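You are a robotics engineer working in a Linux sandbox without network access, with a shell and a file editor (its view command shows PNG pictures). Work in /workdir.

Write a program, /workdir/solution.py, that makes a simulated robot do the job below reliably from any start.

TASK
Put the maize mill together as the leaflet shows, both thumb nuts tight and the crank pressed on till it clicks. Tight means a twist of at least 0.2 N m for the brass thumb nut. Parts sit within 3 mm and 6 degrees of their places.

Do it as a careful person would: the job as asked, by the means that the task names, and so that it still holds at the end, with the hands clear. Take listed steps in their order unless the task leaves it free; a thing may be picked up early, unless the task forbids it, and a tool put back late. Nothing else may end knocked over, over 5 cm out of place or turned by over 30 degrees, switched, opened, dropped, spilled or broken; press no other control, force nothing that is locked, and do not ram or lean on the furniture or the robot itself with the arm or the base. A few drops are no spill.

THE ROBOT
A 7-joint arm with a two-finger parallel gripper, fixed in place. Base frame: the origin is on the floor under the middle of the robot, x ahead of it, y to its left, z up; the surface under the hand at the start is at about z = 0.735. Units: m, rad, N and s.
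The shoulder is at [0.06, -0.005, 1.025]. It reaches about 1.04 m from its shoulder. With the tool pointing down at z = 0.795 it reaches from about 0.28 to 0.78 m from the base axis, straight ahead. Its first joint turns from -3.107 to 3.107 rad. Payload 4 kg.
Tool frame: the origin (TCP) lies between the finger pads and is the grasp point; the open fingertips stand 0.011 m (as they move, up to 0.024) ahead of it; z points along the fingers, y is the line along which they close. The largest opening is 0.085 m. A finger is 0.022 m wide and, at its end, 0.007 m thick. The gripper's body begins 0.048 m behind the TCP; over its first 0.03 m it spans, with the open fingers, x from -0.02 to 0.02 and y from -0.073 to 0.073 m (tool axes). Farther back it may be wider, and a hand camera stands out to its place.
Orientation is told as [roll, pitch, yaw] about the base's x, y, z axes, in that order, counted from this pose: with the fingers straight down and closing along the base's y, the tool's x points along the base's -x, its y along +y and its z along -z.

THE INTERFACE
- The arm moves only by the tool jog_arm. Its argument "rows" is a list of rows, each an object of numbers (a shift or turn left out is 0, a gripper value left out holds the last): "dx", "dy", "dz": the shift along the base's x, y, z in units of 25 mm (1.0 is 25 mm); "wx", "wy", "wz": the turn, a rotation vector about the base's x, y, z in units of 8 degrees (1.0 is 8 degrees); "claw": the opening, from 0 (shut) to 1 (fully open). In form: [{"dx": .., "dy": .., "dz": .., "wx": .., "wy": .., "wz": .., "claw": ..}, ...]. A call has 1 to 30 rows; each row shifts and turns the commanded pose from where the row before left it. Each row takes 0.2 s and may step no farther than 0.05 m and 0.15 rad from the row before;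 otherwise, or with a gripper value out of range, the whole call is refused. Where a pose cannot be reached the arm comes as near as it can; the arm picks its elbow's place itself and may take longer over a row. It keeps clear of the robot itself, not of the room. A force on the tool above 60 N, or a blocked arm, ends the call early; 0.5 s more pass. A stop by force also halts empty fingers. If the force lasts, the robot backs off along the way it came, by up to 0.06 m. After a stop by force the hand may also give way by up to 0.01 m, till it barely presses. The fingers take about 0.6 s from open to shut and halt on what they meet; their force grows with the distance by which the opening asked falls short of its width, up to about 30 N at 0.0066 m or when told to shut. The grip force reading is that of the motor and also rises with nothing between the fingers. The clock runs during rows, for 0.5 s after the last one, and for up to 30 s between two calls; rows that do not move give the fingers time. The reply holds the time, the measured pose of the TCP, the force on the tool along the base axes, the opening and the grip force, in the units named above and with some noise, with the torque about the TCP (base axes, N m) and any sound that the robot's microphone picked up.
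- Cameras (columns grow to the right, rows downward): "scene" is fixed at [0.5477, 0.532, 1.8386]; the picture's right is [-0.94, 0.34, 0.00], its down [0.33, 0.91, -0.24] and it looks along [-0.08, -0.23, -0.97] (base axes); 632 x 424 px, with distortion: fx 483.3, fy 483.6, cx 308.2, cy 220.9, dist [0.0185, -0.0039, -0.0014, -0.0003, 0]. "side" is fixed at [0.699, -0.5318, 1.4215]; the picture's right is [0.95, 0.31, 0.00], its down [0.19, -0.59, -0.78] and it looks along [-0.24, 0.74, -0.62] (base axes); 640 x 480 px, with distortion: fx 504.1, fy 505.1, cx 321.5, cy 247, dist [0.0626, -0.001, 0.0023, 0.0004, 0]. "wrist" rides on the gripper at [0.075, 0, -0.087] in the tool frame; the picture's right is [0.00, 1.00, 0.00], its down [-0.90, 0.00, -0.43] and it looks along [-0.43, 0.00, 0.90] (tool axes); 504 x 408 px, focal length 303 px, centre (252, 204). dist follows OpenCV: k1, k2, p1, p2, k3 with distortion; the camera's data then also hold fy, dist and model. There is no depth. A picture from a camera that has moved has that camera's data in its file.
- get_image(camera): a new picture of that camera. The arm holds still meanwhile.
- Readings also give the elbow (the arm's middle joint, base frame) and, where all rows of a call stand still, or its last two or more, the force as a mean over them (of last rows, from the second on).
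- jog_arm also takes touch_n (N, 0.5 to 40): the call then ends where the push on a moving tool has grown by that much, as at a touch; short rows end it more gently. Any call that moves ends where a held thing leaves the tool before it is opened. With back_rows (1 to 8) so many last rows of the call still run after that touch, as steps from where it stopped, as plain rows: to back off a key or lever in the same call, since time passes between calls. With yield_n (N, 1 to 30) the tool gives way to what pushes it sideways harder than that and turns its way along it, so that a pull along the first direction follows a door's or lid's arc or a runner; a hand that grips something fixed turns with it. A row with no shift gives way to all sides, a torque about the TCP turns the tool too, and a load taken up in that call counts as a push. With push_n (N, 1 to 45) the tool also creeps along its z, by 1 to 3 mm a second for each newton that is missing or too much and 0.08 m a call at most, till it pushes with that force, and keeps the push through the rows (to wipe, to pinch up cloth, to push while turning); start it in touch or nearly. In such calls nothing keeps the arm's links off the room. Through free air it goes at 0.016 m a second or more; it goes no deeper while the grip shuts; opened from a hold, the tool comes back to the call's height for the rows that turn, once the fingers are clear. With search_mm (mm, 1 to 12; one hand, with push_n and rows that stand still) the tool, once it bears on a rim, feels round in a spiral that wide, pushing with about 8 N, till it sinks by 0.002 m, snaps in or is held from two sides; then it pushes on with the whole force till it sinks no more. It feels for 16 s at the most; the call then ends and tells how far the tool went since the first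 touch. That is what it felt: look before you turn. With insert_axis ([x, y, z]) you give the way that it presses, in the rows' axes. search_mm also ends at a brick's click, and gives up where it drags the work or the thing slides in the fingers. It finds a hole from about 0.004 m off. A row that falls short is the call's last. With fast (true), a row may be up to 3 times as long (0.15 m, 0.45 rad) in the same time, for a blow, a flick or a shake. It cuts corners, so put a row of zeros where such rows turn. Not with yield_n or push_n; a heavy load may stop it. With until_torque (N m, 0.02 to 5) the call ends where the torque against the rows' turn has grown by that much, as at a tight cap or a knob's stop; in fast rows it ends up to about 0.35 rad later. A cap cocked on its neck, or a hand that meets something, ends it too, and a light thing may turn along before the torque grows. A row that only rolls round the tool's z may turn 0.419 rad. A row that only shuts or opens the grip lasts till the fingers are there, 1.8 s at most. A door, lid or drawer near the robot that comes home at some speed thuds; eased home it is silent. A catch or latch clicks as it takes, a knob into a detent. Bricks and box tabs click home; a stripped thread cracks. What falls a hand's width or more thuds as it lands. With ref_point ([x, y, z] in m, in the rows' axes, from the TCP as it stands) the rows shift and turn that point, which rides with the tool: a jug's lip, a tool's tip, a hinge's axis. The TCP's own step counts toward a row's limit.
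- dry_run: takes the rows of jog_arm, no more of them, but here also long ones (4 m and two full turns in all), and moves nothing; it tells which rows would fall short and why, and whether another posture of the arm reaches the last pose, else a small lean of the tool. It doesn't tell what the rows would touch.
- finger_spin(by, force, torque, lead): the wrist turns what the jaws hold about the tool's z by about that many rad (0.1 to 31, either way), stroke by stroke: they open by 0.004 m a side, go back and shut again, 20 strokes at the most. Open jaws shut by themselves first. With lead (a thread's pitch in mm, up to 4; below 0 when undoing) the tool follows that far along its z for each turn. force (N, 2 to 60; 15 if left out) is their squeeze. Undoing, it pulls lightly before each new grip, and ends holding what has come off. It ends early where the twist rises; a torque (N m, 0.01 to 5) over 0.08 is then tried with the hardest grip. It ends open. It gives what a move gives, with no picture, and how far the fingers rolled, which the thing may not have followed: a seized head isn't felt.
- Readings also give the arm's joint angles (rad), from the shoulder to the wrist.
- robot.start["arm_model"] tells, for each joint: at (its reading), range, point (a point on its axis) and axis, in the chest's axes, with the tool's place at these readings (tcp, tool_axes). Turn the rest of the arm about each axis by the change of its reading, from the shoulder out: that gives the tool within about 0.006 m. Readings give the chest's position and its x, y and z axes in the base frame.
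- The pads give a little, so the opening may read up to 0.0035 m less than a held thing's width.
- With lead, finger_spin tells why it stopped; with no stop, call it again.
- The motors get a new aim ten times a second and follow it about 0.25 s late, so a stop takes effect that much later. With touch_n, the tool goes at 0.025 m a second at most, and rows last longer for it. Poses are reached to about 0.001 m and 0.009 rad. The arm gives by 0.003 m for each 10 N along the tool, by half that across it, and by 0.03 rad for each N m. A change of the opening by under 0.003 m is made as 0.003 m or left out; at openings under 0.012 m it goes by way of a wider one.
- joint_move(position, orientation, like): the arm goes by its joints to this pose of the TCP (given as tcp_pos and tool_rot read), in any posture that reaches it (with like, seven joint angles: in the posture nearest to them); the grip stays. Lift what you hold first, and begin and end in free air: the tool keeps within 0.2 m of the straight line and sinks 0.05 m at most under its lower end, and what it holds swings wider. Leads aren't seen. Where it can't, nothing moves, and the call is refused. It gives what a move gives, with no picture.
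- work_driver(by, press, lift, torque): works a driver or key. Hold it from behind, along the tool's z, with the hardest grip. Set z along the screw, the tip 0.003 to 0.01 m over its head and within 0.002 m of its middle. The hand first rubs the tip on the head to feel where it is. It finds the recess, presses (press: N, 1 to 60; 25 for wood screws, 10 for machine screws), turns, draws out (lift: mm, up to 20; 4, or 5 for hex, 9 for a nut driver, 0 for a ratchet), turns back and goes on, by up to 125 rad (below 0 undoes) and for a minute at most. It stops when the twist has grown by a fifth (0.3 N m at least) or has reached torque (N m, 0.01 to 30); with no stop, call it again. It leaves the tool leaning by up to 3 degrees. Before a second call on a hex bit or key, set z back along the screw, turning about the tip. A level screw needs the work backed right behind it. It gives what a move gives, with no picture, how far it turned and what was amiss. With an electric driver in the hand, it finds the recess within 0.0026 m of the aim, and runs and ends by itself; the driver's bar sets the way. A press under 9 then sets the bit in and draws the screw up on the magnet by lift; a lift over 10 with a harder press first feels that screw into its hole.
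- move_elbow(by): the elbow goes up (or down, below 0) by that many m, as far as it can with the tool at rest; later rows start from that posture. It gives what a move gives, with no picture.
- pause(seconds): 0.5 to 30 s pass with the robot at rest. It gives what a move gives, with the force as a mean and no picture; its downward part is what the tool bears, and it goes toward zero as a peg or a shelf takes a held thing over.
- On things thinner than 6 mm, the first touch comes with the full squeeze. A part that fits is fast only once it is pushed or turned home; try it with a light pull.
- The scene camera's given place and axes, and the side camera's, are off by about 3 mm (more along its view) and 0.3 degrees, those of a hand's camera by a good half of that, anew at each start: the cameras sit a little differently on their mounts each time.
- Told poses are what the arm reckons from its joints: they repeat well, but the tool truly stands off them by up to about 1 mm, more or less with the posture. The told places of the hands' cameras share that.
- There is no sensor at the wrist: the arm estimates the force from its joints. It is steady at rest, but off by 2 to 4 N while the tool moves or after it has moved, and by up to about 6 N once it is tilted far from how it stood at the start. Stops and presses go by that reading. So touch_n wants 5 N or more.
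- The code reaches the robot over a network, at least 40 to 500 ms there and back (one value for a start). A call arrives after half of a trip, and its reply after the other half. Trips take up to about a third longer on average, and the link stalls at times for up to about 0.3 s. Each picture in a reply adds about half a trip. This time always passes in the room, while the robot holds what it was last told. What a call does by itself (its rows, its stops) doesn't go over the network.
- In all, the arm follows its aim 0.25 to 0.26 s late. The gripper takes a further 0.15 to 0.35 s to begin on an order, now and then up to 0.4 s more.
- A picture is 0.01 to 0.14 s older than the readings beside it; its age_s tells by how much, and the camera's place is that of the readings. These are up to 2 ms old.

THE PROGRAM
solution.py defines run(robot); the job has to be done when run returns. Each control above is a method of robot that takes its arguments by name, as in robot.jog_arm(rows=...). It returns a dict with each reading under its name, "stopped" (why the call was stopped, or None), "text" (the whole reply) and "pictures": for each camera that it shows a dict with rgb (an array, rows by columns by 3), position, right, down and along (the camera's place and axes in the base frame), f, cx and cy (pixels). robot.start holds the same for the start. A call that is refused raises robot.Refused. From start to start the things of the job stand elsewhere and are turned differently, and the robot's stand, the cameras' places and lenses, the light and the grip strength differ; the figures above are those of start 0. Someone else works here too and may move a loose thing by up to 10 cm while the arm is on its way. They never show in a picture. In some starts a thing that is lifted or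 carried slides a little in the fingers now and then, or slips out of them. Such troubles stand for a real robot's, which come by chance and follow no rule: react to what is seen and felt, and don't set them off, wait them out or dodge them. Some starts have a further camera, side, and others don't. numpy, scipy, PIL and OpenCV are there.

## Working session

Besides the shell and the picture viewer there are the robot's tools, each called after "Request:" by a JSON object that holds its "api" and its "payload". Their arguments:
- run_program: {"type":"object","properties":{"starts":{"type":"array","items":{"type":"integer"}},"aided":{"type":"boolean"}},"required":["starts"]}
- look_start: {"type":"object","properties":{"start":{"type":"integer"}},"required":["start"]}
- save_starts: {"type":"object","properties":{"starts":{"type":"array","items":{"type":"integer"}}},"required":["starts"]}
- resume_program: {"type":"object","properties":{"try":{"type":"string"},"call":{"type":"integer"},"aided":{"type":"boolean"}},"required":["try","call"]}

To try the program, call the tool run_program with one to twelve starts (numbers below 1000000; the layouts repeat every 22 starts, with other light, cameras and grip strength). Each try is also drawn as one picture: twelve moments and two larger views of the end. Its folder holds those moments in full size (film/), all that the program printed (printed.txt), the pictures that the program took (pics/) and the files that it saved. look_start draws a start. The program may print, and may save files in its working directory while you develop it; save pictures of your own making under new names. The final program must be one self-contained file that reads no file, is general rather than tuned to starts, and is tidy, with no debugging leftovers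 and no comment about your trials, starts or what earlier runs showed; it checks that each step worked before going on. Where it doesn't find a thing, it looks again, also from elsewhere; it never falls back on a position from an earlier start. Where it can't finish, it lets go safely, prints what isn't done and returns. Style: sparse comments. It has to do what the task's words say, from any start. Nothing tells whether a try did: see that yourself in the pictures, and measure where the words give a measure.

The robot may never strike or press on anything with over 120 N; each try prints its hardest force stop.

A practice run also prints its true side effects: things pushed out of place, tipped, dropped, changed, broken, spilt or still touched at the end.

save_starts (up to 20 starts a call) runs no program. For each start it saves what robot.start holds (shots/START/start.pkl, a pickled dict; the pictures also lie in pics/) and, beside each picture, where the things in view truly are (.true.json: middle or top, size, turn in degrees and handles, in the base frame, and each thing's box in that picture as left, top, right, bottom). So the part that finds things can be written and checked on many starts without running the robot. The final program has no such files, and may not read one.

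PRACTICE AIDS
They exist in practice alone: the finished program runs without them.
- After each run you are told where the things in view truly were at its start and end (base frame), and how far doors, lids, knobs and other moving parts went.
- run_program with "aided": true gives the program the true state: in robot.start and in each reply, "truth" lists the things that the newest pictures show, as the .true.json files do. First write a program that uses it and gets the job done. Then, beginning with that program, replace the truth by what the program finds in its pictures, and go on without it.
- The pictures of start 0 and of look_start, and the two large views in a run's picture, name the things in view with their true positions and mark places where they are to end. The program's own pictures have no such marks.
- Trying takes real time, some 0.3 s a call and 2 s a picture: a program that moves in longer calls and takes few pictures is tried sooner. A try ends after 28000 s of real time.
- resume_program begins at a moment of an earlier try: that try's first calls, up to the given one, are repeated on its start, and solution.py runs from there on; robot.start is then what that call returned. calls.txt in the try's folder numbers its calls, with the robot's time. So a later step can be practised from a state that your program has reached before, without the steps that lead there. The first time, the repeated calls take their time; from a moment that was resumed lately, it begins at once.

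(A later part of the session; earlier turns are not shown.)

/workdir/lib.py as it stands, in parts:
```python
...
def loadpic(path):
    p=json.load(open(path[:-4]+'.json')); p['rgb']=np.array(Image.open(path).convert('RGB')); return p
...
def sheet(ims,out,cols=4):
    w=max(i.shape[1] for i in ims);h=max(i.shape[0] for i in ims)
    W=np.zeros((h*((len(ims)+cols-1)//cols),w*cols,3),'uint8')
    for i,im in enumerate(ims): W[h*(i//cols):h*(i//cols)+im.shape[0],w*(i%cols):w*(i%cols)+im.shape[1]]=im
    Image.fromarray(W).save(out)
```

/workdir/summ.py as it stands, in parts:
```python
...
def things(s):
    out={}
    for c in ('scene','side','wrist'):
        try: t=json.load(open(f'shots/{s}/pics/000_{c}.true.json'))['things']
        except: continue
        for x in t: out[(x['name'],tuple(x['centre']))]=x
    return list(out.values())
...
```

```bash
cd /workdir && ls && wc -l src/*.py && cat src/10_geom.py src/20_parts.py
```

```text
exp1.py
geo.py
lib.py
mont.py
o1.txt
pics
runs
shots
solution.py
src
start0
summ.py
t_fing.py
t_geo.py
t_hand.py
v
  239 src/10_geom.py
   38 src/20_parts.py
  143 src/30_view.py
   29 src/40_arm.py
  449 total
"""Puts the maize mill together.

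Parts are found by fitting their shapes to the edges in the wrist camera's pictures. Each
one gets a grip that is clear and in reach both where it lies and where it goes, is measured
again in the fingers, set in place under a force guard and checked by eye.
"""
import itertools

import cv2
import numpy as np
from scipy import ndimage
from scipy.spatial.transform import Rotation

MM = 0.001
DEG = np.pi / 180
X, Y, Z = np.eye(3)
DOWN = np.diag([-1.0, 1.0, -1.0])


class Trouble(Exception):
    """A step did not work; it may be tried again."""


# ---------------------------------------------------------------- poses

def norm(v):
    return float(np.linalg.norm(v))


def unit(v):
    return v / (np.linalg.norm(v, axis=-1, keepdims=True) + 1e-12)


def wrap(a, period=2 * np.pi):
    return (a + period / 2) % period - period / 2


def turn(v):
    return cv2.Rodrigues(np.asarray(v, float))[0]


def turn_of(R):
    return Rotation.from_matrix(R).as_rotvec()


def swing(a, b):
    """The least turn that takes direction a to direction b."""
    c = np.cross(a, b)
    return turn(unit(c) * np.arctan2(norm(c), a @ b))


def heading(v):
    return float(np.arctan2(v[1], v[0]))


def level(a):
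    return np.array([np.cos(a), np.sin(a), 0.0])


def pose(p=(0, 0, 0), R=None):
    T = np.eye(4)
    T[:3, 3] = p
    if R is not None:
        T[:3, :3] = R
    return T


def inv(T):
    return pose(-T[:3, :3].T @ T[:3, 3], T[:3, :3].T)


def put(T, P):
    return np.asarray(P) @ T[:3, :3].T + T[:3, 3]


def shifted(T, d):
    return pose(T[:3, 3] + d, T[:3, :3])


def turned(T, R, about):
    return pose(about + R @ (T[:3, 3] - about), R @ T[:3, :3])


def tilt(T):
    return float(np.arccos(np.clip(T[2, 2], -1, 1)))


def steps(a, b, step):
    n = max(int(abs(b - a) / step), 1)
    return a + (b - a) * (np.arange(n) + 0.5) / n


# ---------------------------------------------------------------- shapes (given in mm)

class Lathe:
    """A closed (radius, height) profile turned about an upright axis at x."""

    def __init__(self, profile, x=0.0):
        self.a = np.array(profile, float) * MM
        self.b = np.roll(self.a, -1, axis=0)
        self.at = X * x * MM

    def inside(self, P):
        r, z = np.hypot(P[:, :1] - self.at[0], P[:, 1:2]), P[:, 2:]
        (r0, z0), (r1, z1) = self.a.T, self.b.T
        crossed = ((z0 > z) != (z1 > z)) & (r < r0 + (z - z0) * (r1 - r0) / (z1 - z0 + 1e-12))
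        return crossed.sum(1) % 2 == 1

    def ring(self, r, z, step, least):
        a = steps(0, 2 * np.pi, min(step / max(r, 1e-6), 2 * np.pi / least))
        c, s = np.cos(a), np.sin(a)
        return np.c_[r * c, r * s, z + 0 * a] + self.at, np.c_[-s, c, 0 * a]

    def edges(self, step):
        return [self.ring(r, z, step, 20) for r, z in self.a if r > 0]

    def flanks(self, step):
        """Rows of (x, radius, height, slope) along the outer sides."""
        return [(self.at[0], r0 + (z - z0) * (r1 - r0) / (z1 - z0), z, (r1 - r0) / (z1 - z0))
                for (r0, z0), (r1, z1) in zip(self.a, self.b) if z1 - z0 > 2.5 * MM
                for z in steps(z0, z1, step)]

    def skin(self, step):
        return np.vstack([self.ring(*(a + (b - a) * t), step, 8)[0] for a, b in zip(self.a, self.b)
                          if a[0] + b[0] > 0
                          for t in np.linspace(0, 1, int(norm(b - a) / step) + 2)[:-1]])

    def hits(self, P, D):
        """Distances along rays at which they cross the surface (nan where they don't)."""
        P = P - self.at
        (r0, z0), (r1, z1) = self.a.T, self.b.T
        pz, dz = P[:, 2:], D[:, 2:]
        pp, pd, dd = ((U[:, :2] * V[:, :2]).sum(1)[:, None] for U, V in ((P, P), (P, D), (D, D)))
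        flat = np.abs(z1 - z0) < 1e-7
        k = (r1 - r0) / np.where(flat, 1, z1 - z0)
        m, n = r0 + k * (pz - z0), k * dz
        a, b = dd - n * n, pd - m * n
        with np.errstate(all='ignore'):
            root = np.sqrt(b * b - a * (pp - m * m))
            out = []
            for t in ((-b - root) / a, (-b + root) / a):
                z = pz + t * dz
                out.append(np.where(~flat & ((z - z0) * (z - z1) <= 0), t, np.nan))
            t = (z0[flat] - pz) / dz
            r = np.sqrt(pp + 2 * pd * t + dd * t * t)
            out.append(np.where((r - r0[flat]) * (r - r1[flat]) <= 0, t, np.nan))
        return np.hstack(out)


class Block:
    def __init__(self, x0, x1, y0, y1, z0, z1):
        self.lo = np.minimum([x0, y0, z0], [x1, y1, z1]) * MM
        self.hi = np.maximum([x0, y0, z0], [x1, y1, z1]) * MM

    def inside(self, P):
        return ((P > self.lo) & (P < self.hi)).all(1)

    def edges(self, step):
        out = []
        for i in range(3):
            s = steps(self.lo[i], self.hi[i], step)
            j, k = (i + 1) % 3, (i + 2) % 3
            for u, v in itertools.product((self.lo[j], self.hi[j]), (self.lo[k], self.hi[k])):
                P = np.empty((len(s), 3))
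                P[:, i], P[:, j], P[:, k] = s, u, v
                out.append((P, np.tile(np.eye(3)[i], (len(s), 1))))
        return out

    def flanks(self, step):
        return []

    def skin(self, step):
        axes = [np.linspace(a, b, int((b - a) / step) + 2) for a, b in zip(self.lo, self.hi)]
        P = np.stack(np.meshgrid(*axes), -1).reshape(-1, 3)
        return P[(np.isclose(P, self.lo) | np.isclose(P, self.hi)).any(1)]

    def hits(self, P, D):
        a, b = (self.lo - P) / (D + 1e-12), (self.hi - P) / (D + 1e-12)
        t = np.c_[np.minimum(a, b).max(1), np.maximum(a, b).min(1)]
        return np.where((t[:, 0] < t[:, 1])[:, None], t, np.nan)


def tube(inner, outer, z0, z1, x=0.0):
    return Lathe([(inner, z0), (outer, z0), (outer, z1), (inner, z1)], x)


class Shape:
    """Solids less cuts, with points along its edges and over its skin."""

    def __init__(self, solids, cuts=(), step=2.0):
        self.solids, self.cuts = solids, cuts
        P, T = (np.vstack(v) for v in zip(*[e for s in [*solids, *cuts] for e in s.edges(step * MM)]))
        u = unit(np.cross(T, [0.21, 0.33, 0.92]))
        v = np.cross(T, u)
        filled = np.mean([self.inside(P + 0.4 * MM * (np.cos(a) * u + np.sin(a) * v))
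                          for a in steps(0, 2 * np.pi, 0.26)], axis=0)
        sharp = (np.abs(filled - 0.5) > 0.1) & (filled > 0) & (filled < 1)
        self.edge, self.along = P[sharp], T[sharp]
        self.flank = np.array([f for s in solids for f in s.flanks(step * MM)]).reshape(-1, 4)
        self.skin = np.vstack([s.skin(4 * MM) for s in solids])
        self.middle = (self.skin.min(0) + self.skin.max(0)) / 2
        self.radius = np.linalg.norm(self.skin - self.middle, axis=1).max()

    def inside(self, P):
        within = np.any([s.inside(P) for s in self.solids], axis=0)
        for cut in self.cuts:
            within &= ~cut.inside(P)
        return within

    def hides(self, P, eye, slack=0.0):
        """Which of the points this shape hides from the eye."""
        D = unit(eye - P)
        off = self.middle - P
        along = (off * D).sum(1)
        near = ((off * off).sum(1) - along ** 2 < self.radius ** 2) & (along > -self.radius)
        hidden = np.zeros(len(P), bool)
        if near.any():
            P, D = P[near], D[near]
            t = np.hstack([s.hits(P, D) for s in self.solids])
            hit = (t > slack) & (t < np.linalg.norm(eye - P, axis=1)[:, None])
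            for cut in self.cuts:
                i, j = np.nonzero(hit)
                hit[i, j] = ~cut.inside(P[i] + D[i] * t[i, j, None])
            hidden[near] = hit.any(1)
        return hidden

    def outline(self, eye):
        """The edge and flank points seen from the eye, with their directions."""
        P, T = [self.edge], [self.along]
        x, r, z, k = self.flank.T
        cos = (r + k * (eye[2] - z)) / (np.hypot(eye[0] - x, eye[1]) + 1e-9)
        x, r, z, k, cos = (v[np.abs(cos) < 0.98] for v in (x, r, z, k, cos))
        for side in (-1, 1):
            a = np.arctan2(eye[1], eye[0] - x) + side * np.arccos(cos)
            P.append(np.c_[x + r * np.cos(a), r * np.sin(a), z])
            T.append(unit(np.c_[k * np.cos(a), k * np.sin(a), 1 + 0 * a]))
        P, T = np.vstack(P), np.vstack(T)
        seen = ~self.hides(P, eye, 0.6 * MM) & (np.abs((unit(eye - P) * T).sum(1)) < 0.95)
        return P[seen], T[seen]


# ---------------------------------------------------------------- the hand

MOUNT = pose([0.075, 0, -0.087], turn(-25.5 * DEG * Y) @ turn(90 * DEG * Z))
FULL_GAP = 0.0852


def tip_reach(gap):
    """How far the fingertips stand ahead of the TCP; they advance as they close."""
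    return (np.sqrt(57.15 ** 2 - (gap / MM / 2 - 5) ** 2) - 32.6) * MM


FINGER_SHAPES = {}


def finger_shape(gap):
    """What the hand hides from its camera at an opening in mm."""
    if gap not in FINGER_SHAPES:
        h, tip = gap / 2, tip_reach(gap * MM) / MM
        FINGER_SHAPES[gap] = Shape([b for s in (-1, 1) for b in (
            Block(-11.5, 11, s * (h - 0.5), s * (h + 9), tip - 38, tip + 0.7),
            Block(-9, 9, s * (h + 8), s * (h + 16), tip - 38, tip - 6),
            Block(-15, 15, s * (h + 2), s * (h + 34), tip - 70, tip - 32),
            Block(-20, 20, 0, s * 45, -70, -47))], step=50)
    return FINGER_SHAPES[gap]


class PadOutline:
    """The open finger pads' silhouette, which tells how the wrist camera truly sits."""
    LINES = [((9, 43.6, 10.5), (9, 49.6, 10.5), 8), ((8, 42.6, 10.5), (-9.4, 42.6, 10.5), 14),
             ((-10.4, 42.6, 9.5), (-10.4, 42.6, -25.5), 30), ((9, 50.6, 9.5), (9, 50.6, 5.5), 6),
             ((-10.4, 43.4, -26.5), (-10.4, 46.1, -26.5), 5)]
    middle = MOUNT[:3, 3]

    def outline(self, eye):
        lines = [np.linspace(a, b, n) * [1, s, 1] * MM for s in (-1, 1) for a, b, n in self.LINES]
        return np.vstack(lines), np.vstack([unit(np.gradient(line, axis=0)) for line in lines])
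```

```bash
cd /workdir && cat src/30_view.py src/40_arm.py lib.py t_geo.py summ.py
```

```text
# ---------------------------------------------------------------- pictures and fits

def sample(image, uv, how=cv2.INTER_LINEAR):
    uv = np.asarray(uv, np.float32)
    flat = uv.reshape(-1, 2)
    padded = np.zeros((-(-len(flat) // 256) * 256 or 256, 2), np.float32)
    padded[:len(flat)] = flat
    out = cv2.remap(image, padded.reshape(-1, 256, 2), None, how)
    return out.reshape(len(padded), -1)[:len(flat)].reshape(uv.shape[:-1] + image.shape[2:])


def edge_field(image, blur):
    """Per pixel: edge contrast times the unit vector of twice the edge's normal angle."""
    smooth = cv2.GaussianBlur(image, (0, 0), blur)
    gx, gy = (cv2.Scharr(smooth, cv2.CV_32F, *d, scale=1 / 32) for d in ((1, 0), (0, 1)))
    xx, yy, xy = ((a * b).mean(2) for a, b in ((gx, gx), (gy, gy), (gx, gy)))
    light = cv2.GaussianBlur(image.mean(2), (0, 0), 5) + 25
    return np.dstack([xx - yy, 2 * xy]) / (np.sqrt(xx + yy + 1e-3) * light)[..., None]


class View:
    """A picture with its camera's pose; for the wrist camera also the tool's pose and opening."""
    FAINT = 0.03

    def __init__(self, picture, camera=None, tool=None, gap=None):
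        self.rgb = np.asarray(picture['rgb'])
        told = np.array([picture[k] for k in ('right', 'down', 'along')], float).T
        self.camera = pose(picture['position'], told) if camera is None else camera
        self.tool, self.gap = tool, gap
        self.f = np.array([picture['f'], picture.get('fy', picture['f'])], float)
        self.centre = np.array([picture['cx'], picture['cy']], float) - 0.5
        self.dist = np.array(picture.get('dist', np.zeros(5)), float)
        self.size = np.array(self.rgb.shape[1::-1])
        self.field = edge_field(self.rgb.astype(np.float32), 0.7)
        self.soft = {}

    @property
    def eye(self):
        return self.camera[:3, 3]

    def project(self, P):
        Q = (np.asarray(P) - self.eye) @ self.camera[:3, :3]
        xy = Q[..., :2] / np.maximum(Q[..., 2:], 1e-3)
        if self.dist.any():
            k1, k2, p1, p2, _ = self.dist
            x, y = np.clip(xy[..., 0], -2, 2), np.clip(xy[..., 1], -2, 2)
            rr = x * x + y * y
            k = 1 + rr * (k1 + k2 * rr)
            xy = np.stack([x * k + 2 * p1 * x * y + p2 * (rr + 2 * x * x),
                           y * k + 2 * p2 * x * y + p1 * (rr + 2 * y * y)], -1)
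        return xy * self.f + self.centre

    def within(self, uv, margin=3):
        return ((uv > margin) & (uv < self.size - 1 - margin)).all(-1)

    def blurred(self, blur):
        if blur not in self.soft:
            size = np.linalg.norm(self.field, axis=2, keepdims=True)
            self.soft[blur] = cv2.GaussianBlur(self.field * size / (size ** 2 + self.FAINT ** 2), (0, 0), blur)
        return self.soft[blur]

    def seen(self, shape, T, others=(), hand=True):
        """The shape's outline at pose T, less what the hand and other things hide."""
        P, D = shape.outline(put(inv(T), self.eye))
        W = put(T, P)
        keep = self.within(self.project(W))
        if hand and self.tool is not None:
            others = [*others, (finger_shape(round(self.gap / MM)), self.tool)]
        for other, U in others:
            back = inv(U)
            keep[keep] = ~other.hides(put(back, W[keep]), put(back, self.eye), 0.3 * MM)
        return P[keep], D[keep]

    def normals(self, W, D):
        uv = self.project(W)
        d = unit(self.project(W + 1e-4 * D) - uv)
        n = np.stack([-d[..., 1], d[..., 0]], -1)
        return uv, n, np.stack([n[..., 0] ** 2 - n[..., 1] ** 2, 2 * n[..., 0] * n[..., 1]], -1)

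    def nearest_edges(self, W, D, reach):
        """For each outline point: its normal, the offset to the likeliest edge, that edge's weight."""
        uv, n, double = self.normals(W, D)
        step = 0.5 if reach < 2 else 1.0
        d = step * np.arange(-int(2.5 * reach / step) - 1, int(2.5 * reach / step) + 2)
        s = (sample(self.field, uv[:, None] + d[:, None] * n[:, None], cv2.INTER_CUBIC) * double[:, None]).sum(2)
        s = np.maximum(s, 0)
        left, mid, right = s[:, :-2], s[:, 1:-1], s[:, 2:]
        at = d[1:-1] + step * 0.5 * (right - left) / np.maximum(2 * mid - left - right, 1e-9)
        weight = np.where((mid > left) & (mid >= right),
                          mid ** 2 / (mid ** 2 + self.FAINT ** 2) * np.exp(-0.5 * np.minimum((at / reach) ** 2, 50)), 0)
        best = np.arange(len(uv)), weight.argmax(1)
        return n, np.where(weight[best] > 0, at[best], 0), weight[best]


def pixel_slopes(view, W, n, about):
    """How far points move along their image normals per shift and per turn about a point."""
    R = view.camera[:3, :3]
    Q = (W - view.eye) @ R
    g = (np.c_[n, -(n * Q[:, :2]).sum(1) / Q[:, 2]] * view.f[0] / Q[:, 2:]) @ R.T
    return np.c_[g, np.cross(W - about, g)]


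class Fit:
    def __init__(self, T, score, scores, count, spread):
        self.T, self.score, self.scores, self.count, self.spread = T, score, scores, count, spread


def fit(shape, T0, views, loose, others=(), reaches=(3, 2, 1.3, 1), about=None, frame=None, start=None, hand=True):
    """Moves the shape till its outline lies on the pictures' edges.

    loose: how far it may stray from T0 along and about the axes of frame (mm and degrees),
    turning about its own point `about`.
    """
    about = shape.middle if about is None else about
    axes = np.kron(np.eye(2), np.eye(3) if frame is None else frame)
    prior = axes @ np.diag((np.array(loose) * np.repeat([MM, DEG], 3) + 1e-7) ** -2.0) @ axes.T
    T = T0 if start is None else start
    H = prior
    for k, reach in enumerate(reaches):
        if k % 2 == 0:
            outlines = [(v, *v.seen(shape, T, others, hand)) for v in views]
        for _ in range(3):
            centre = put(T, about)
            strayed = np.r_[centre - put(T0, about), turn_of(T[:3, :3] @ T0[:3, :3].T)]
            H, g, weights = prior.copy(), -prior @ strayed, []
            for view, P, D in outlines:
                if len(P) < 8:
                    weights.append(np.zeros(0))
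                    continue
                W = put(T, P)
                n, offset, weight = view.nearest_edges(W, D @ T[:3, :3].T, reach)
                J = pixel_slopes(view, W, n, centre)
                weights.append(weight)
                Jw = J.T * (weight / (2 * reach) ** 2)
                H += Jw @ J
                g += Jw @ offset
            move = np.linalg.solve(H, g)
            T = shifted(turned(T, turn(move[3:]), centre), move[:3])
    count = sum(len(w) for w in weights)
    return Fit(T, sum(w.sum() for w in weights) / (count + 10), [w.mean() if len(w) else np.nan for w in weights],
               count, np.linalg.inv(H))


# ---------------------------------------------------------------- the arm

def tool_pose(reply):
    return pose(reply['tcp_pos'], Rotation.from_euler('xyz', reply['tool_rot']).as_matrix() @ DOWN)


class Joints:
    """The arm's kinematics, for choosing poses that it can take with its elbow up."""

    def __init__(self, start):
        model = start['arm_model']
        chest = pose(start['chest position'], np.array(start['chest axes']).T)
        self.at, self.range = np.array(model['at']), np.array(model['range'])
        self.point = put(chest, model['point'])
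        self.axis = unit(np.array(model['axis']) @ chest[:3, :3].T)
        self.tool = tool_pose(start)
        self.base = self.point[0] * [1, 1, 0]

    def chain(self, q):
        """The tool's pose, and a point on and the direction of each joint's axis."""
        T, points, axes = np.eye(4), [], []
        for p, a, angle in zip(self.point, self.axis, q - self.at):
            points.append(put(T, p))
            axes.append(T[:3, :3] @ a)
            R = turn(a * angle)
            T = T @ pose(p - R @ p, R)
        return T @ self.tool, np.array(points), np.array(axes)
import glob,json,pickle,sys,time
from PIL import Image
for _f in sorted(glob.glob('/workdir/src/[0-7]*.py')): exec(compile(open(_f).read(),_f,'exec'))
np.set_printoptions(precision=4,suppress=True,linewidth=160)
def loadpic(path):
    p=json.load(open(path[:-4]+'.json')); p['rgb']=np.array(Image.open(path).convert('RGB')); return p
def overlay(view,items,box=None,scale=4,g=0.7,hand=True,size=None):
    pts=[]
    for sh,T in items:
        P,D=view.seen(sh,T,[i for i in items if i[1] is not T],hand); pts.append(view.project(put(T,P)))
    uv=np.vstack(pts)
    if box is None:
        if not len(uv): uv=np.array([[0,0],view.size])
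        c=(uv.min(0)+uv.max(0))/2; h=(uv.max(0)-uv.min(0)).max()/2+10; box=(c[0]-h,c[1]-h,c[0]+h,c[1]+h)
    if size: scale=size/(box[2]-box[0])
    M=np.array([[scale,0,-box[0]*scale],[0,scale,-box[1]*scale]],float)
    im=cv2.warpAffine((255*(view.rgb/255)**g).astype('uint8'),M,(int(round((box[2]-box[0])*scale)),int(round((box[3]-box[1])*scale))),flags=cv2.INTER_CUBIC)
    for u in uv: cv2.circle(im,tuple(np.int32((u-box[:2])*scale*16)),16,(255,0,255),-1,cv2.LINE_AA,4)
    return im
def sheet(ims,out,cols=4):
    w=max(i.shape[1] for i in ims);h=max(i.shape[0] for i in ims)
    W=np.zeros((h*((len(ims)+cols-1)//cols),w*cols,3),'uint8')
    for i,im in enumerate(ims): W[h*(i//cols):h*(i//cols)+im.shape[0],w*(i%cols):w*(i%cols)+im.shape[1]]=im
    Image.fromarray(W).save(out)
from lib import *
d=pickle.load(open('shots/0/start.pkl','rb'))
def toolpose(r): return pose(r['tcp_pos'],Rotation.from_euler('xyz',r['tool_rot']).as_matrix()@DOWN)
told=inv(toolpose(d))@View(d['pictures']['wrist']).camera
files=sorted(glob.glob('runs/003_start0/pics/*_wrist.png'))
F=fit(PadOutline(),np.eye(4),[View(loadpic(f),MOUNT) for f in files[10:30]],[2,2,2,.15,.15,.15],reaches=(6,4,3,2,1.3,1))
mount=inv(F.T)@MOUNT
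def V(n):
    p=loadpic(f'runs/003_start0/pics/{n:03d}_wrist.png'); v=View(p); tool=v.camera@inv(told)
    return View(p,tool@mount,tool,FULL_GAP)
def arms(w,t,hole,R=12): return [Block(s*20,s*(75-hole-.3),-w,w,0,t) for s in (-1,1)]+[tube(hole,R,0,t,s*75) for s in (-1,1)]
def m_pillar(ri=4.8,ro=10,h=62): return Shape([tube(ri,ro,0,h)])
def m_nut(ri=3.8,ro=13,h=14,z0=4,rb=8): return Shape([Lathe([(ri,0),(rb,0),(rb,z0),(ro,z0),(ro,h),(ri,h)])])
def m_cup(rb=30,rt=39,ri=36.5,h=51,fb=27,fz=3): return Shape([Lathe([(0,0),(rb,0),(rt,h-3),(rt+1,h-3),(rt+1,h),(ri,h),(fb,fz),(0,fz)])])
def m_hopper(ri=24,ro=26,zn=20,rt=50,rti=47.5,h=57): return Shape([Lathe([(ri,0),(ro,0),(ro,zn),(rt,h),(rti,h),(ri,zn)])])
def m_ring(ro=23,ri=18.5,rb=15,h=30,l=29.5,w=4,z0=12,z1=20): return Shape([Lathe([(rb,0),(ro,0),(ro,h),(ri,h)])]+[Block(-w,w,s*21,s*l,z0,z1) for s in (-1,1)])
def m_cone(rb=13.5,rt=10,ri=5.3,zc=25,h=50): return Shape([Lathe([(ri,0),(rb,0),(rt,zc),(rt,h),(ri,h)])])
def m_bridge(w=8,t=8,hole=4.8,R=12,ri=5.3,ro=13,h=22): return Shape([Block(s*(ri+1),s*(75-hole-.3),-w,w,0,t) for s in (-1,1)]+[tube(hole,R,0,t,s*75) for s in (-1,1)]+[tube(ri,ro,0,h)])
def m_chamber(w=10,t=8,hole=4.8,R=12,ro=29,ri=24,h=28,rl=20,zl=8,bi=5.3,bo=9,bh=12,nw=5,nz=20,sw=2.5,sh=6):
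    return Shape([Block(s*(ri+1),s*(75-hole-.3),-w,w,0,t) for s in (-1,1)]+[tube(hole,R,0,t,s*75) for s in (-1,1)]+[Lathe([(rl,0),(ro,0),(ro,h),(ri,h),(ri,zl),(rl,zl)]),tube(bi,bo,0,bh)]+[Block(s*7,s*22,-sw,sw,0,sh) for s in (-1,1)],[Block(-nw,nw,s*22,s*32,nz,40) for s in (-1,1)])
def m_crank(ri=5.3,ro=13,h=20,a0=2,a1=9,w=8,l=88,hx=80,hr=13,h1=42,ch=4): return Shape([Lathe([(ri,0),(ro,0),(ro,h),(0,h),(0,h-4),(ri,h-4)]),Block(8,l,-w,w,a0,a1),Lathe([(0,a1),(hr-ch,a1),(hr,a1+ch),(hr,h1-ch),(hr-ch,h1),(0,h1)],hx)])
def m_foot(t=12,si=32,so=35,sh=3,rr=4,rt=3.3,zs=183,h=197,x=75): return Shape([Block(-100,100,-55,55,0,t),tube(si,so,t-1,t+sh)]+[Lathe([(0,5),(rr,5),(rr,zs),(rt,zs),(rt,h),(0,h)],s*x) for s in (-1,1)],step=2)
def m_spindle(r=4.5,rc=9,z0=10,z1=13,h=138,rt=4,b=16,bh=10): return Shape([Lathe([(0,0),(r,0),(r,z0),(rc,z0),(rc,z1),(r,z1),(r,h-2),(rt,h),(0,h)]),Block(-b,b,-b,b,0,bh)])
def P(x,y,yaw=0): return pose([x,y,0.744],turn(Z*yaw*DEG))
crank0=pose([0.63,-0.09,0.756],turn(Z*53*DEG)@turn(X*90*DEG))@pose([-0.04,0,-0.021])
S=dict(pillar=(m_pillar,P(.356,.136),[132,137,141,146]),nut=(m_nut,P(.319,.215),[114,118,123,128]),cup=(m_cup,P(.342,.45),[151,155,160,164]),
hopper=(m_hopper,P(.619,.21),[75,80,84,89]),ring=(m_ring,P(.1,.39,88),[187,191,195,200]),cone=(m_cone,P(.037,.502),[204,208,213,217]),bridge=(m_bridge,P(.602,.079,-48),[55,60,65,70]),
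chamber=(m_chamber,P(.292,.614,-167),[169,173,178,182]),crank=(m_crank,crank0,[36,40,45,50]),foot=(m_foot,P(.471,.282,-129),[222,226,230,235]),spindle=(m_spindle,P(.768,.098,-45),[95,99,104,109]))
import inspect
def tune(name,init={},fixed=(),rounds=3):
    m,T0,ns=S[name]; vs=[V(n) for n in ns]
    p={k:v.default for k,v in inspect.signature(m).parameters.items()}; p.update(init)
    for it in range(rounds):
        sh=m(**p); f=fit(sh,T0,vs,[2,2,1,.3,.3,2] if name!='crank' else [3,3,1,5,5,5],reaches=(4,3,2,1.3,1))
        Ts=[fit(sh,f.T,[v],[.5,.5,.3,.1,.1,.1],reaches=(1.5,1)).T for v in vs]
        def score(p,reach):
            sh=m(**p); s=[]
            for v,T in zip(vs,Ts):
                Pp,D=v.seen(sh,T); s.append(v.nearest_edges(put(T,Pp),D@T[:3,:3].T,reach)[2])
            return (np.concatenate(s)-0.4).mean()
        for k in p:
            if k in fixed: continue
            ds=np.linspace(-1,1,9)*(2.4,1,.4)[min(it,2)]
            p[k]=round(float(p[k]+ds[np.argmax([score({**p,k:p[k]+x},(1.2,.8,.7)[min(it,2)])-.002*abs(x) for x in ds])]),2)
    print(name,p,round(f.score,2),'pos',(f.T[:3,3]-T0[:3,3])/MM,'perview',np.array([(T[:3,3]-f.T[:3,3])/MM for T in Ts]).round(1).tolist(),flush=True)
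    return [overlay(v,[(m(**p),T)],size=460) for v,T in zip(vs,Ts)]
if __name__=='__main__':
    print(F.score,F.T)
    ims=[]
    for n in sys.argv[2:]: ims+=tune(n,fixed=('h','x','h1') if n!='crank' else ())
    sheet(ims,sys.argv[1])
import json,pickle,glob
def things(s):
    out={}
    for c in ('scene','side','wrist'):
        try: t=json.load(open(f'shots/{s}/pics/000_{c}.true.json'))['things']
        except: continue
        for x in t: out[(x['name'],tuple(x['centre']))]=x
    return list(out.values())
if __name__=='__main__':
  for s in range(40):
    d=pickle.load(open(f'shots/{s}/start.pkl','rb'))
    t=things(s)
    b=[x for x in t if 'board' in x['name']]; f=[x for x in t if 'foot' in x['name']][0]
    b=b[0] if b else dict(centre=None,yaw=None,size=None,foot_top_z=None)
    print(s,len(d['pictures']),d['tcp_pos'],'board',b['centre'],b['yaw'],b['size'],b['foot_top_z'],'foot',f['centre'],f['yaw'],len(t),d['chest position'][2], d['pictures']['scene']['position'],d['pictures']['scene']['f'],d['pictures']['scene']['rgb'].shape, d['pictures']['wrist']['rgb'].shape,d['pictures']['wrist']['f'])
  names=sorted(set(x['name'] for s in range(22) for x in things(s)))
  for n in names:
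    print(n)
    for s in range(22):
        for x in things(s):
            if x['name']==n and ('crank' in n or x['tilt'] or s<1 or 'spindle' in n): print('   ',s,x['centre'],x['size'],x['yaw'],x['tilt'],x['foot_top_z'])
    print('  sizes',set(tuple(x['size']) for s in range(22) for x in things(s) if x['name']==n))
```

View /workdir/start0/pics/000_scene.png

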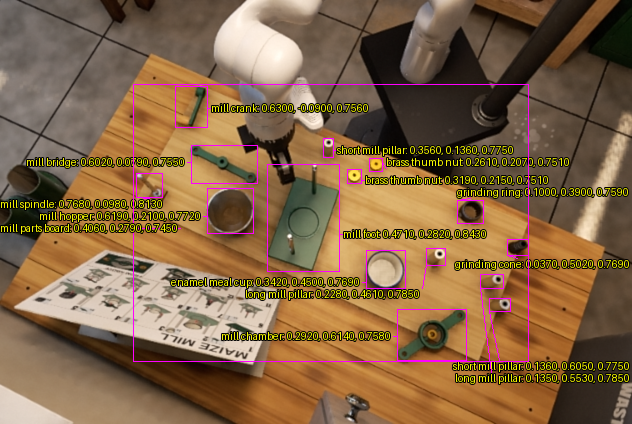

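View /workdir/start0/pics/000_side.png

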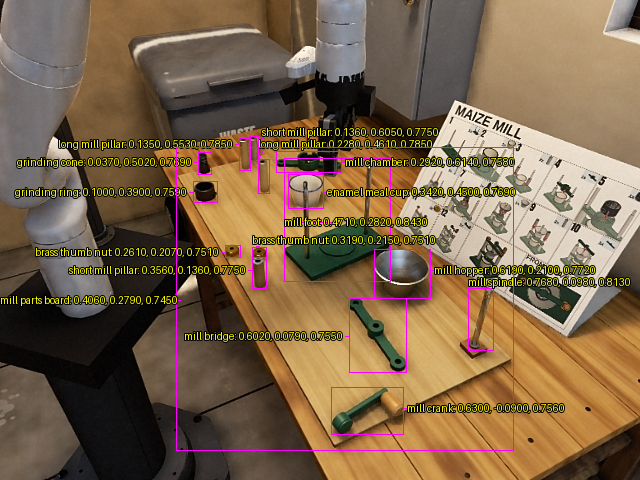

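```bash
cd /workdir && cat exp1.py; ls v runs runs/003_start0/pics | head -120; python -c "
import pickle,numpy as np
d=pickle.load(open('shots/0/start.pkl','rb'))
print(d.keys()); print(d['arm_model']); print(d['text'])
from summ import *
for x in things(0): print(x)
"
```

```text
import pickle
class Rec:
    def __init__(s,robot): s._r=robot; s.start=robot.start; s.Refused=robot.Refused; s.log=[('start',{},robot.start)]
    def __getattr__(s,n):
        def f(**k):
            r=getattr(s._r,n)(**k); s.log.append((n,k,r)); return r
        return f
def rows_of(a,path):
    out=[]
    for b in path:
        out.append(dict(zip(['dx','dy','dz','wx','wy','wz'],map(float,np.r_[(b[:3,3]-a[:3,3])/0.025,turn_of(b[:3,:3]@a[:3,:3].T)/(8*DEG)])))); a=b
    return out
def run(robot):
    np.set_printoptions(precision=3,suppress=True,linewidth=160)
    r=Rec(robot); st={'aim':tool_pose(r.start)}
    def rep(x,tag=''):
        T=tool_pose(x); print(tag,'err',(T[:3,3]-st['aim'][:3,3])/MM,turn_of(T[:3,:3]@st['aim'][:3,:3].T)*1000,x['joint angles'],x['stopped'],x['clock'],x['force'],x['finger_gap']); return T
    def go(T,tag='',still=0,step=0.04,**k):
        a=st['aim']; w=turn_of(T[:3,:3]@a[:3,:3].T); n=int(max(norm(T[:3,3]-a[:3,3])/step,norm(w)/0.14))+1
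        path=[pose(a[:3,3]+(T[:3,3]-a[:3,3])*t,turn(w*t)@a[:3,:3]) for t in np.arange(1,n+1)/n]+[T]*still
        x=r.jog_arm(rows=rows_of(a,path),**k); st['aim']=T; return rep(x,tag)
    def P(x,y,z,yaw=0,lean=0): return pose([x,y,z],turn(Z*yaw*DEG)@turn(-Y*lean*DEG)@DOWN)
    try:
        T=P(0.45,0.2,1.05,25)
        x=r.joint_move(position=[0.45,0.2,1.05],orientation=[0,0,25*DEG],like=[-0.45,0.3,0,1.4,0,1.4,1.57]); st['aim']=T; rep(x,'jm'); print(x['text'])
        for a in [(0.6,-0.1,1.0,0),(0.6,-0.1,1.0,-90),(0.6,-0.1,1.0,-180),(0.6,-0.1,1.0,-240),(0.6,-0.1,1.0,-120),(0.6,-0.1,1.0,0,45),(0.6,-0.1,1.0,-90,45),(0.6,-0.1,1.0,-90,-45),(0.6,-0.1,1.0,0,0),(0.6,-0.1,1.0,45,45),(0.6,-0.1,1.0,0,0),(0.74,-0.1,0.9,0,0),(0.4,0.0,0.95,0,0),(0.356,0.136,0.95,0,0)]:
            go(P(*a),str(a))
        print(r.move_elbow(by=0.2)['text'])
        for yaw in (70,10,-50,-110,-170,-230):
            go(P(0.356,0.136,0.87,yaw),'cal',still=2); r.get_image(camera='wrist')
        go(P(0.356,0.136,0.87,-110)); go(P(0.356,0.136,0.87,0))
        for g in (0.7,0.5,0.3,0.15,0.0,1.0):
            rep(r.jog_arm(rows=[dict(claw=g)]),'claw'); r.get_image(camera='wrist')
        for i in range(3): rep(r.jog_arm(rows=[{}]),'still')
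        rng=np.random.default_rng(0)
        for k in range(5):
            G=P(0.4+0.04*k,0.02*(k%2),0.95-0.03*(k%2),k*7,k*8)
            T=go(G,'new')
            for i in range(4):
                A=st['aim']; T=go(pose(A[:3,3]+G[:3,3]-T[:3,3],G[:3,:3]@T[:3,:3].T@A[:3,:3]),'   fix',still=k%2*2); print('        true err',(T[:3,3]-G[:3,3])/MM,turn_of(T[:3,:3]@G[:3,:3].T)*1000)
        go(P(0.5,-0.03,0.9)); r.jog_arm(rows=[dict(claw=0)]); go(P(0.5,-0.03,0.79))
        go(P(0.5,-0.03,0.755),'touch',touch_n=6,step=0.004); print(r.log[-1][2]['text'])
        for i in range(2): rep(r.jog_arm(rows=[{},{}]),'still')
        rep(r.jog_arm(rows=[dict(dz=0.4),{},{}]),'up10')
        rep(r.jog_arm(rows=[{},{}],push_n=10),'push'); print(r.log[-1][2]['text'])
        rep(r.jog_arm(rows=[{},{}]),'still')
        rep(r.jog_arm(rows=[dict(dz=0.4),{},{}]),'up10')
    finally:
        pickle.dump(r.log,open('log.pkl','wb'))
runs:
003_start0
004_start0
004_start22

runs/003_start0/pics:
000_scene.json
000_scene.png
000_side.json
000_side.png
000_wrist.json
000_wrist.png
004_wrist.json
004_wrist.png
007_wrist.json
007_wrist.png
009_wrist.json
009_wrist.png
014_wrist.json
014_wrist.png
016_wrist.json
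016_wrist.png
018_wrist.json
018_wrist.png
023_wrist.json
023_wrist.png
025_wrist.json
025_wrist.png
027_wrist.json
027_wrist.png
036_wrist.json
036_wrist.png
040_wrist.json
040_wrist.png
045_wrist.json
045_wrist.png
050_wrist.json
050_wrist.png
055_wrist.json
055_wrist.png
060_wrist.json
060_wrist.png
065_wrist.json
065_wrist.png
070_wrist.json
070_wrist.png
075_wrist.json
075_wrist.png
080_wrist.json
080_wrist.png
084_wrist.json
084_wrist.png
089_wrist.json
089_wrist.png
095_wrist.json
095_wrist.png
099_wrist.json
099_wrist.png
104_wrist.json
104_wrist.png
109_wrist.json
109_wrist.png
114_wrist.json
114_wrist.png
118_wrist.json
118_wrist.png
123_wrist.json
123_wrist.png
128_wrist.json
128_wrist.png
132_wrist.json
132_wrist.png
137_wrist.json
137_wrist.png
141_wrist.json
141_wrist.png
146_wrist.json
146_wrist.png
151_wrist.json
151_wrist.png
155_wrist.json
155_wrist.png
160_wrist.json
160_wrist.png
164_wrist.json
164_wrist.png
169_wrist.json
169_wrist.png
173_wrist.json
173_wrist.png
178_wrist.json
178_wrist.png
182_wrist.json
182_wrist.png
187_wrist.json
187_wrist.png
191_wrist.json
191_wrist.png
195_wrist.json
195_wrist.png
200_wrist.json
200_wrist.png
204_wrist.json
204_wrist.png
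208_wrist.json
208_wrist.png
213_wrist.json
213_wrist.png
217_wrist.json
217_wrist.png
222_wrist.json
222_wrist.png
226_wrist.json
226_wrist.png
230_wrist.json
230_wrist.png
235_wrist.json
235_wrist.png

v:
dict_keys(['stopped', 'text', 'clock', 'tcp_pos', 'tool_rot', 'force', 'ft_torque', 'finger_gap', 'grasp_force', 'joint angles', 'elbow', 'chest position', 'chest axes', 'pictures', 'arm_model'])
{'at': [0.06754, 0.49655, -0.5997, 1.39801, 0.28047, 1.33204, 2.46493], 'range': [[-3.05433, 3.05433], [-2.19911, 2.19911], [-3.05433, 3.05433], [0.03491, 2.53073], [-3.05433, 3.05433], [-2.04204, 2.04204], [-3.05433, 3.05433]], 'point': [[0.06, 0.0, -0.1284], [0.0604, -0.0054, 0.0], [0.1608, -0.005, 0.185], [0.2573, 0.0069, 0.3717], [0.4117, 0.1387, 0.3241], [0.4918, 0.2033, 0.2991], [0.4917, 0.2035, 0.1316]], 'axis': [[0.0, 0.0, 1.0], [-0.0676, 0.9977, 0.0], [-0.4753, -0.0322, -0.8792], [-0.5508, 0.7901, 0.2688], [-0.7576, -0.6085, 0.2363], [-0.6262, 0.7796, -0.0001], [-0.0003, -0.0001, 1.0]], 'slides': [False, False, False, False, False, False, False], 'tcp': [0.4918, 0.2035, -0.0104], 'tool_axes': [[-1.0, 0.0, -0.0003], [0.0, 1.0, 0.0001], [0.0003, 0.0001, -1.0]]}
clock: 0.0
tcp_pos: [0.4918, 0.2037, 1.0144]
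tool_rot: [0.0, 0.0, 0.0]
force: [0.0, 0.0, 0.0]
ft_torque: [0.0, 0.0, 0.0]
finger_gap: 0.0852
grasp_force: 0.1
joint angles: [0.068, 0.497, -0.6, 1.398, 0.281, 1.332, 2.464]
elbow: [0.2571, 0.007, 1.3962]
chest position: [-0.0002, 0.0001, 1.0249]
chest axes: [[1.0, 0.0002, 0.0], [-0.0002, 1.0, 0.0], [0.0, 0.0, 1.0]]
{'name': 'mill foot', 'centre': [0.471, 0.282, 0.843], 'size': [0.2, 0.11, 0.197], 'yaw': -129.0, 'tilt': 0, 'foot_top_z': [0.744, 0.941], 'box': [220, 0, 475, 242]}
{'name': 'enamel meal cup', 'centre': [0.342, 0.45, 0.769], 'size': [0.08, 0.08, 0.051], 'yaw': -60.0, 'tilt': 0, 'foot_top_z': [0.744, 0.795], 'box': [477, 0, 504, 12]}
{'name': 'mill chamber', 'centre': [0.292, 0.614, 0.758], 'size': [0.174, 0.058, 0.028], 'yaw': -167.0, 'tilt': 0, 'foot_top_z': [0.744, 0.772]}
{'name': 'grinding ring', 'centre': [0.1, 0.39, 0.759], 'size': [0.046, 0.059, 0.03], 'yaw': 88.0, 'tilt': 0, 'foot_top_z': [0.744, 0.774]}
{'name': 'mill spindle', 'centre': [0.768, 0.098, 0.813], 'size': [0.018, 0.018, 0.138], 'yaw': -45.0, 'tilt': 0, 'foot_top_z': [0.744, 0.882], 'box': [154, 308, 187, 399]}
{'name': 'grinding cone', 'centre': [0.037, 0.502, 0.769], 'size': [0.028, 0.028, 0.05], 'yaw': -25.0, 'tilt': 0, 'foot_top_z': [0.744, 0.794]}
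{'name': 'mill hopper', 'centre': [0.619, 0.21, 0.772], 'size': [0.1, 0.1, 0.057], 'yaw': -45.0, 'tilt': 0, 'foot_top_z': [0.744, 0.801], 'box': [211, 205, 299, 282]}
{'name': 'mill bridge', 'centre': [0.602, 0.079, 0.755], 'size': [0.174, 0.026, 0.022], 'yaw': -48.0, 'tilt': 0, 'foot_top_z': [0.744, 0.766], 'box': [109, 167, 205, 250]}
{'name': 'short mill pillar', 'centre': [0.356, 0.136, 0.775], 'size': [0.02, 0.02, 0.062], 'yaw': -60.0, 'tilt': 0, 'foot_top_z': [0.744, 0.806]}
{'name': 'long mill pillar', 'centre': [0.228, 0.461, 0.785], 'size': [0.02, 0.02, 0.082], 'yaw': -45.0, 'tilt': 0, 'foot_top_z': [0.744, 0.826]}
{'name': 'short mill pillar', 'centre': [0.136, 0.605, 0.775], 'size': [0.02, 0.02, 0.062], 'yaw': -92.0, 'tilt': 0, 'foot_top_z': [0.744, 0.806]}
{'name': 'long mill pillar', 'centre': [0.135, 0.553, 0.785], 'size': [0.02, 0.02, 0.082], 'yaw': -45.0, 'tilt': 0, 'foot_top_z': [0.744, 0.826]}
{'name': 'mill crank', 'centre': [0.63, -0.09, 0.756], 'size': [0.106, 0.026, 0.042], 'yaw': 53.0, 'tilt': 90, 'foot_top_z': [0.742, 0.77], 'box': [0, 202, 73, 266]}
{'name': 'brass thumb nut', 'centre': [0.319, 0.215, 0.751], 'size': [0.027, 0.027, 0.014], 'yaw': 139.0, 'tilt': 0, 'foot_top_z': [0.744, 0.758]}
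{'name': 'brass thumb nut', 'centre': [0.261, 0.207, 0.751], 'size': [0.027, 0.027, 0.014], 'yaw': 48.0, 'tilt': 0, 'foot_top_z': [0.744, 0.758]}
{'name': 'mill parts board', 'centre': [0.406, 0.279, 0.745], 'size': [0.86, 0.34, 0.019], 'yaw': -45.0, 'tilt': 0, 'foot_top_z': [0.735, 0.754], 'box': [0, 0, 504, 336]}
```

```bash
cd /workdir && python -c "
from lib import *
ims=[cv2.resize(loadpic(f'runs/003_start0/pics/{n:03d}_wrist.png')['rgb'],None,fx=1.5,fy=1.5,interpolation=cv2.INTER_CUBIC) for n in (7,9,16,18,25,27)]
sheet(ims,'v/a.png',3)
ims=[cv2.resize(loadpic(f'runs/003_start0/pics/{n:03d}_wrist.png')['rgb'],None,fx=1.2,fy=1.2,interpolation=cv2.INTER_CUBIC) for n in (36,40,45,50,222,226,230,235,95,99,204,208)]
sheet(ims,'v/b.png',4)
"
```

```text
(no output)
```

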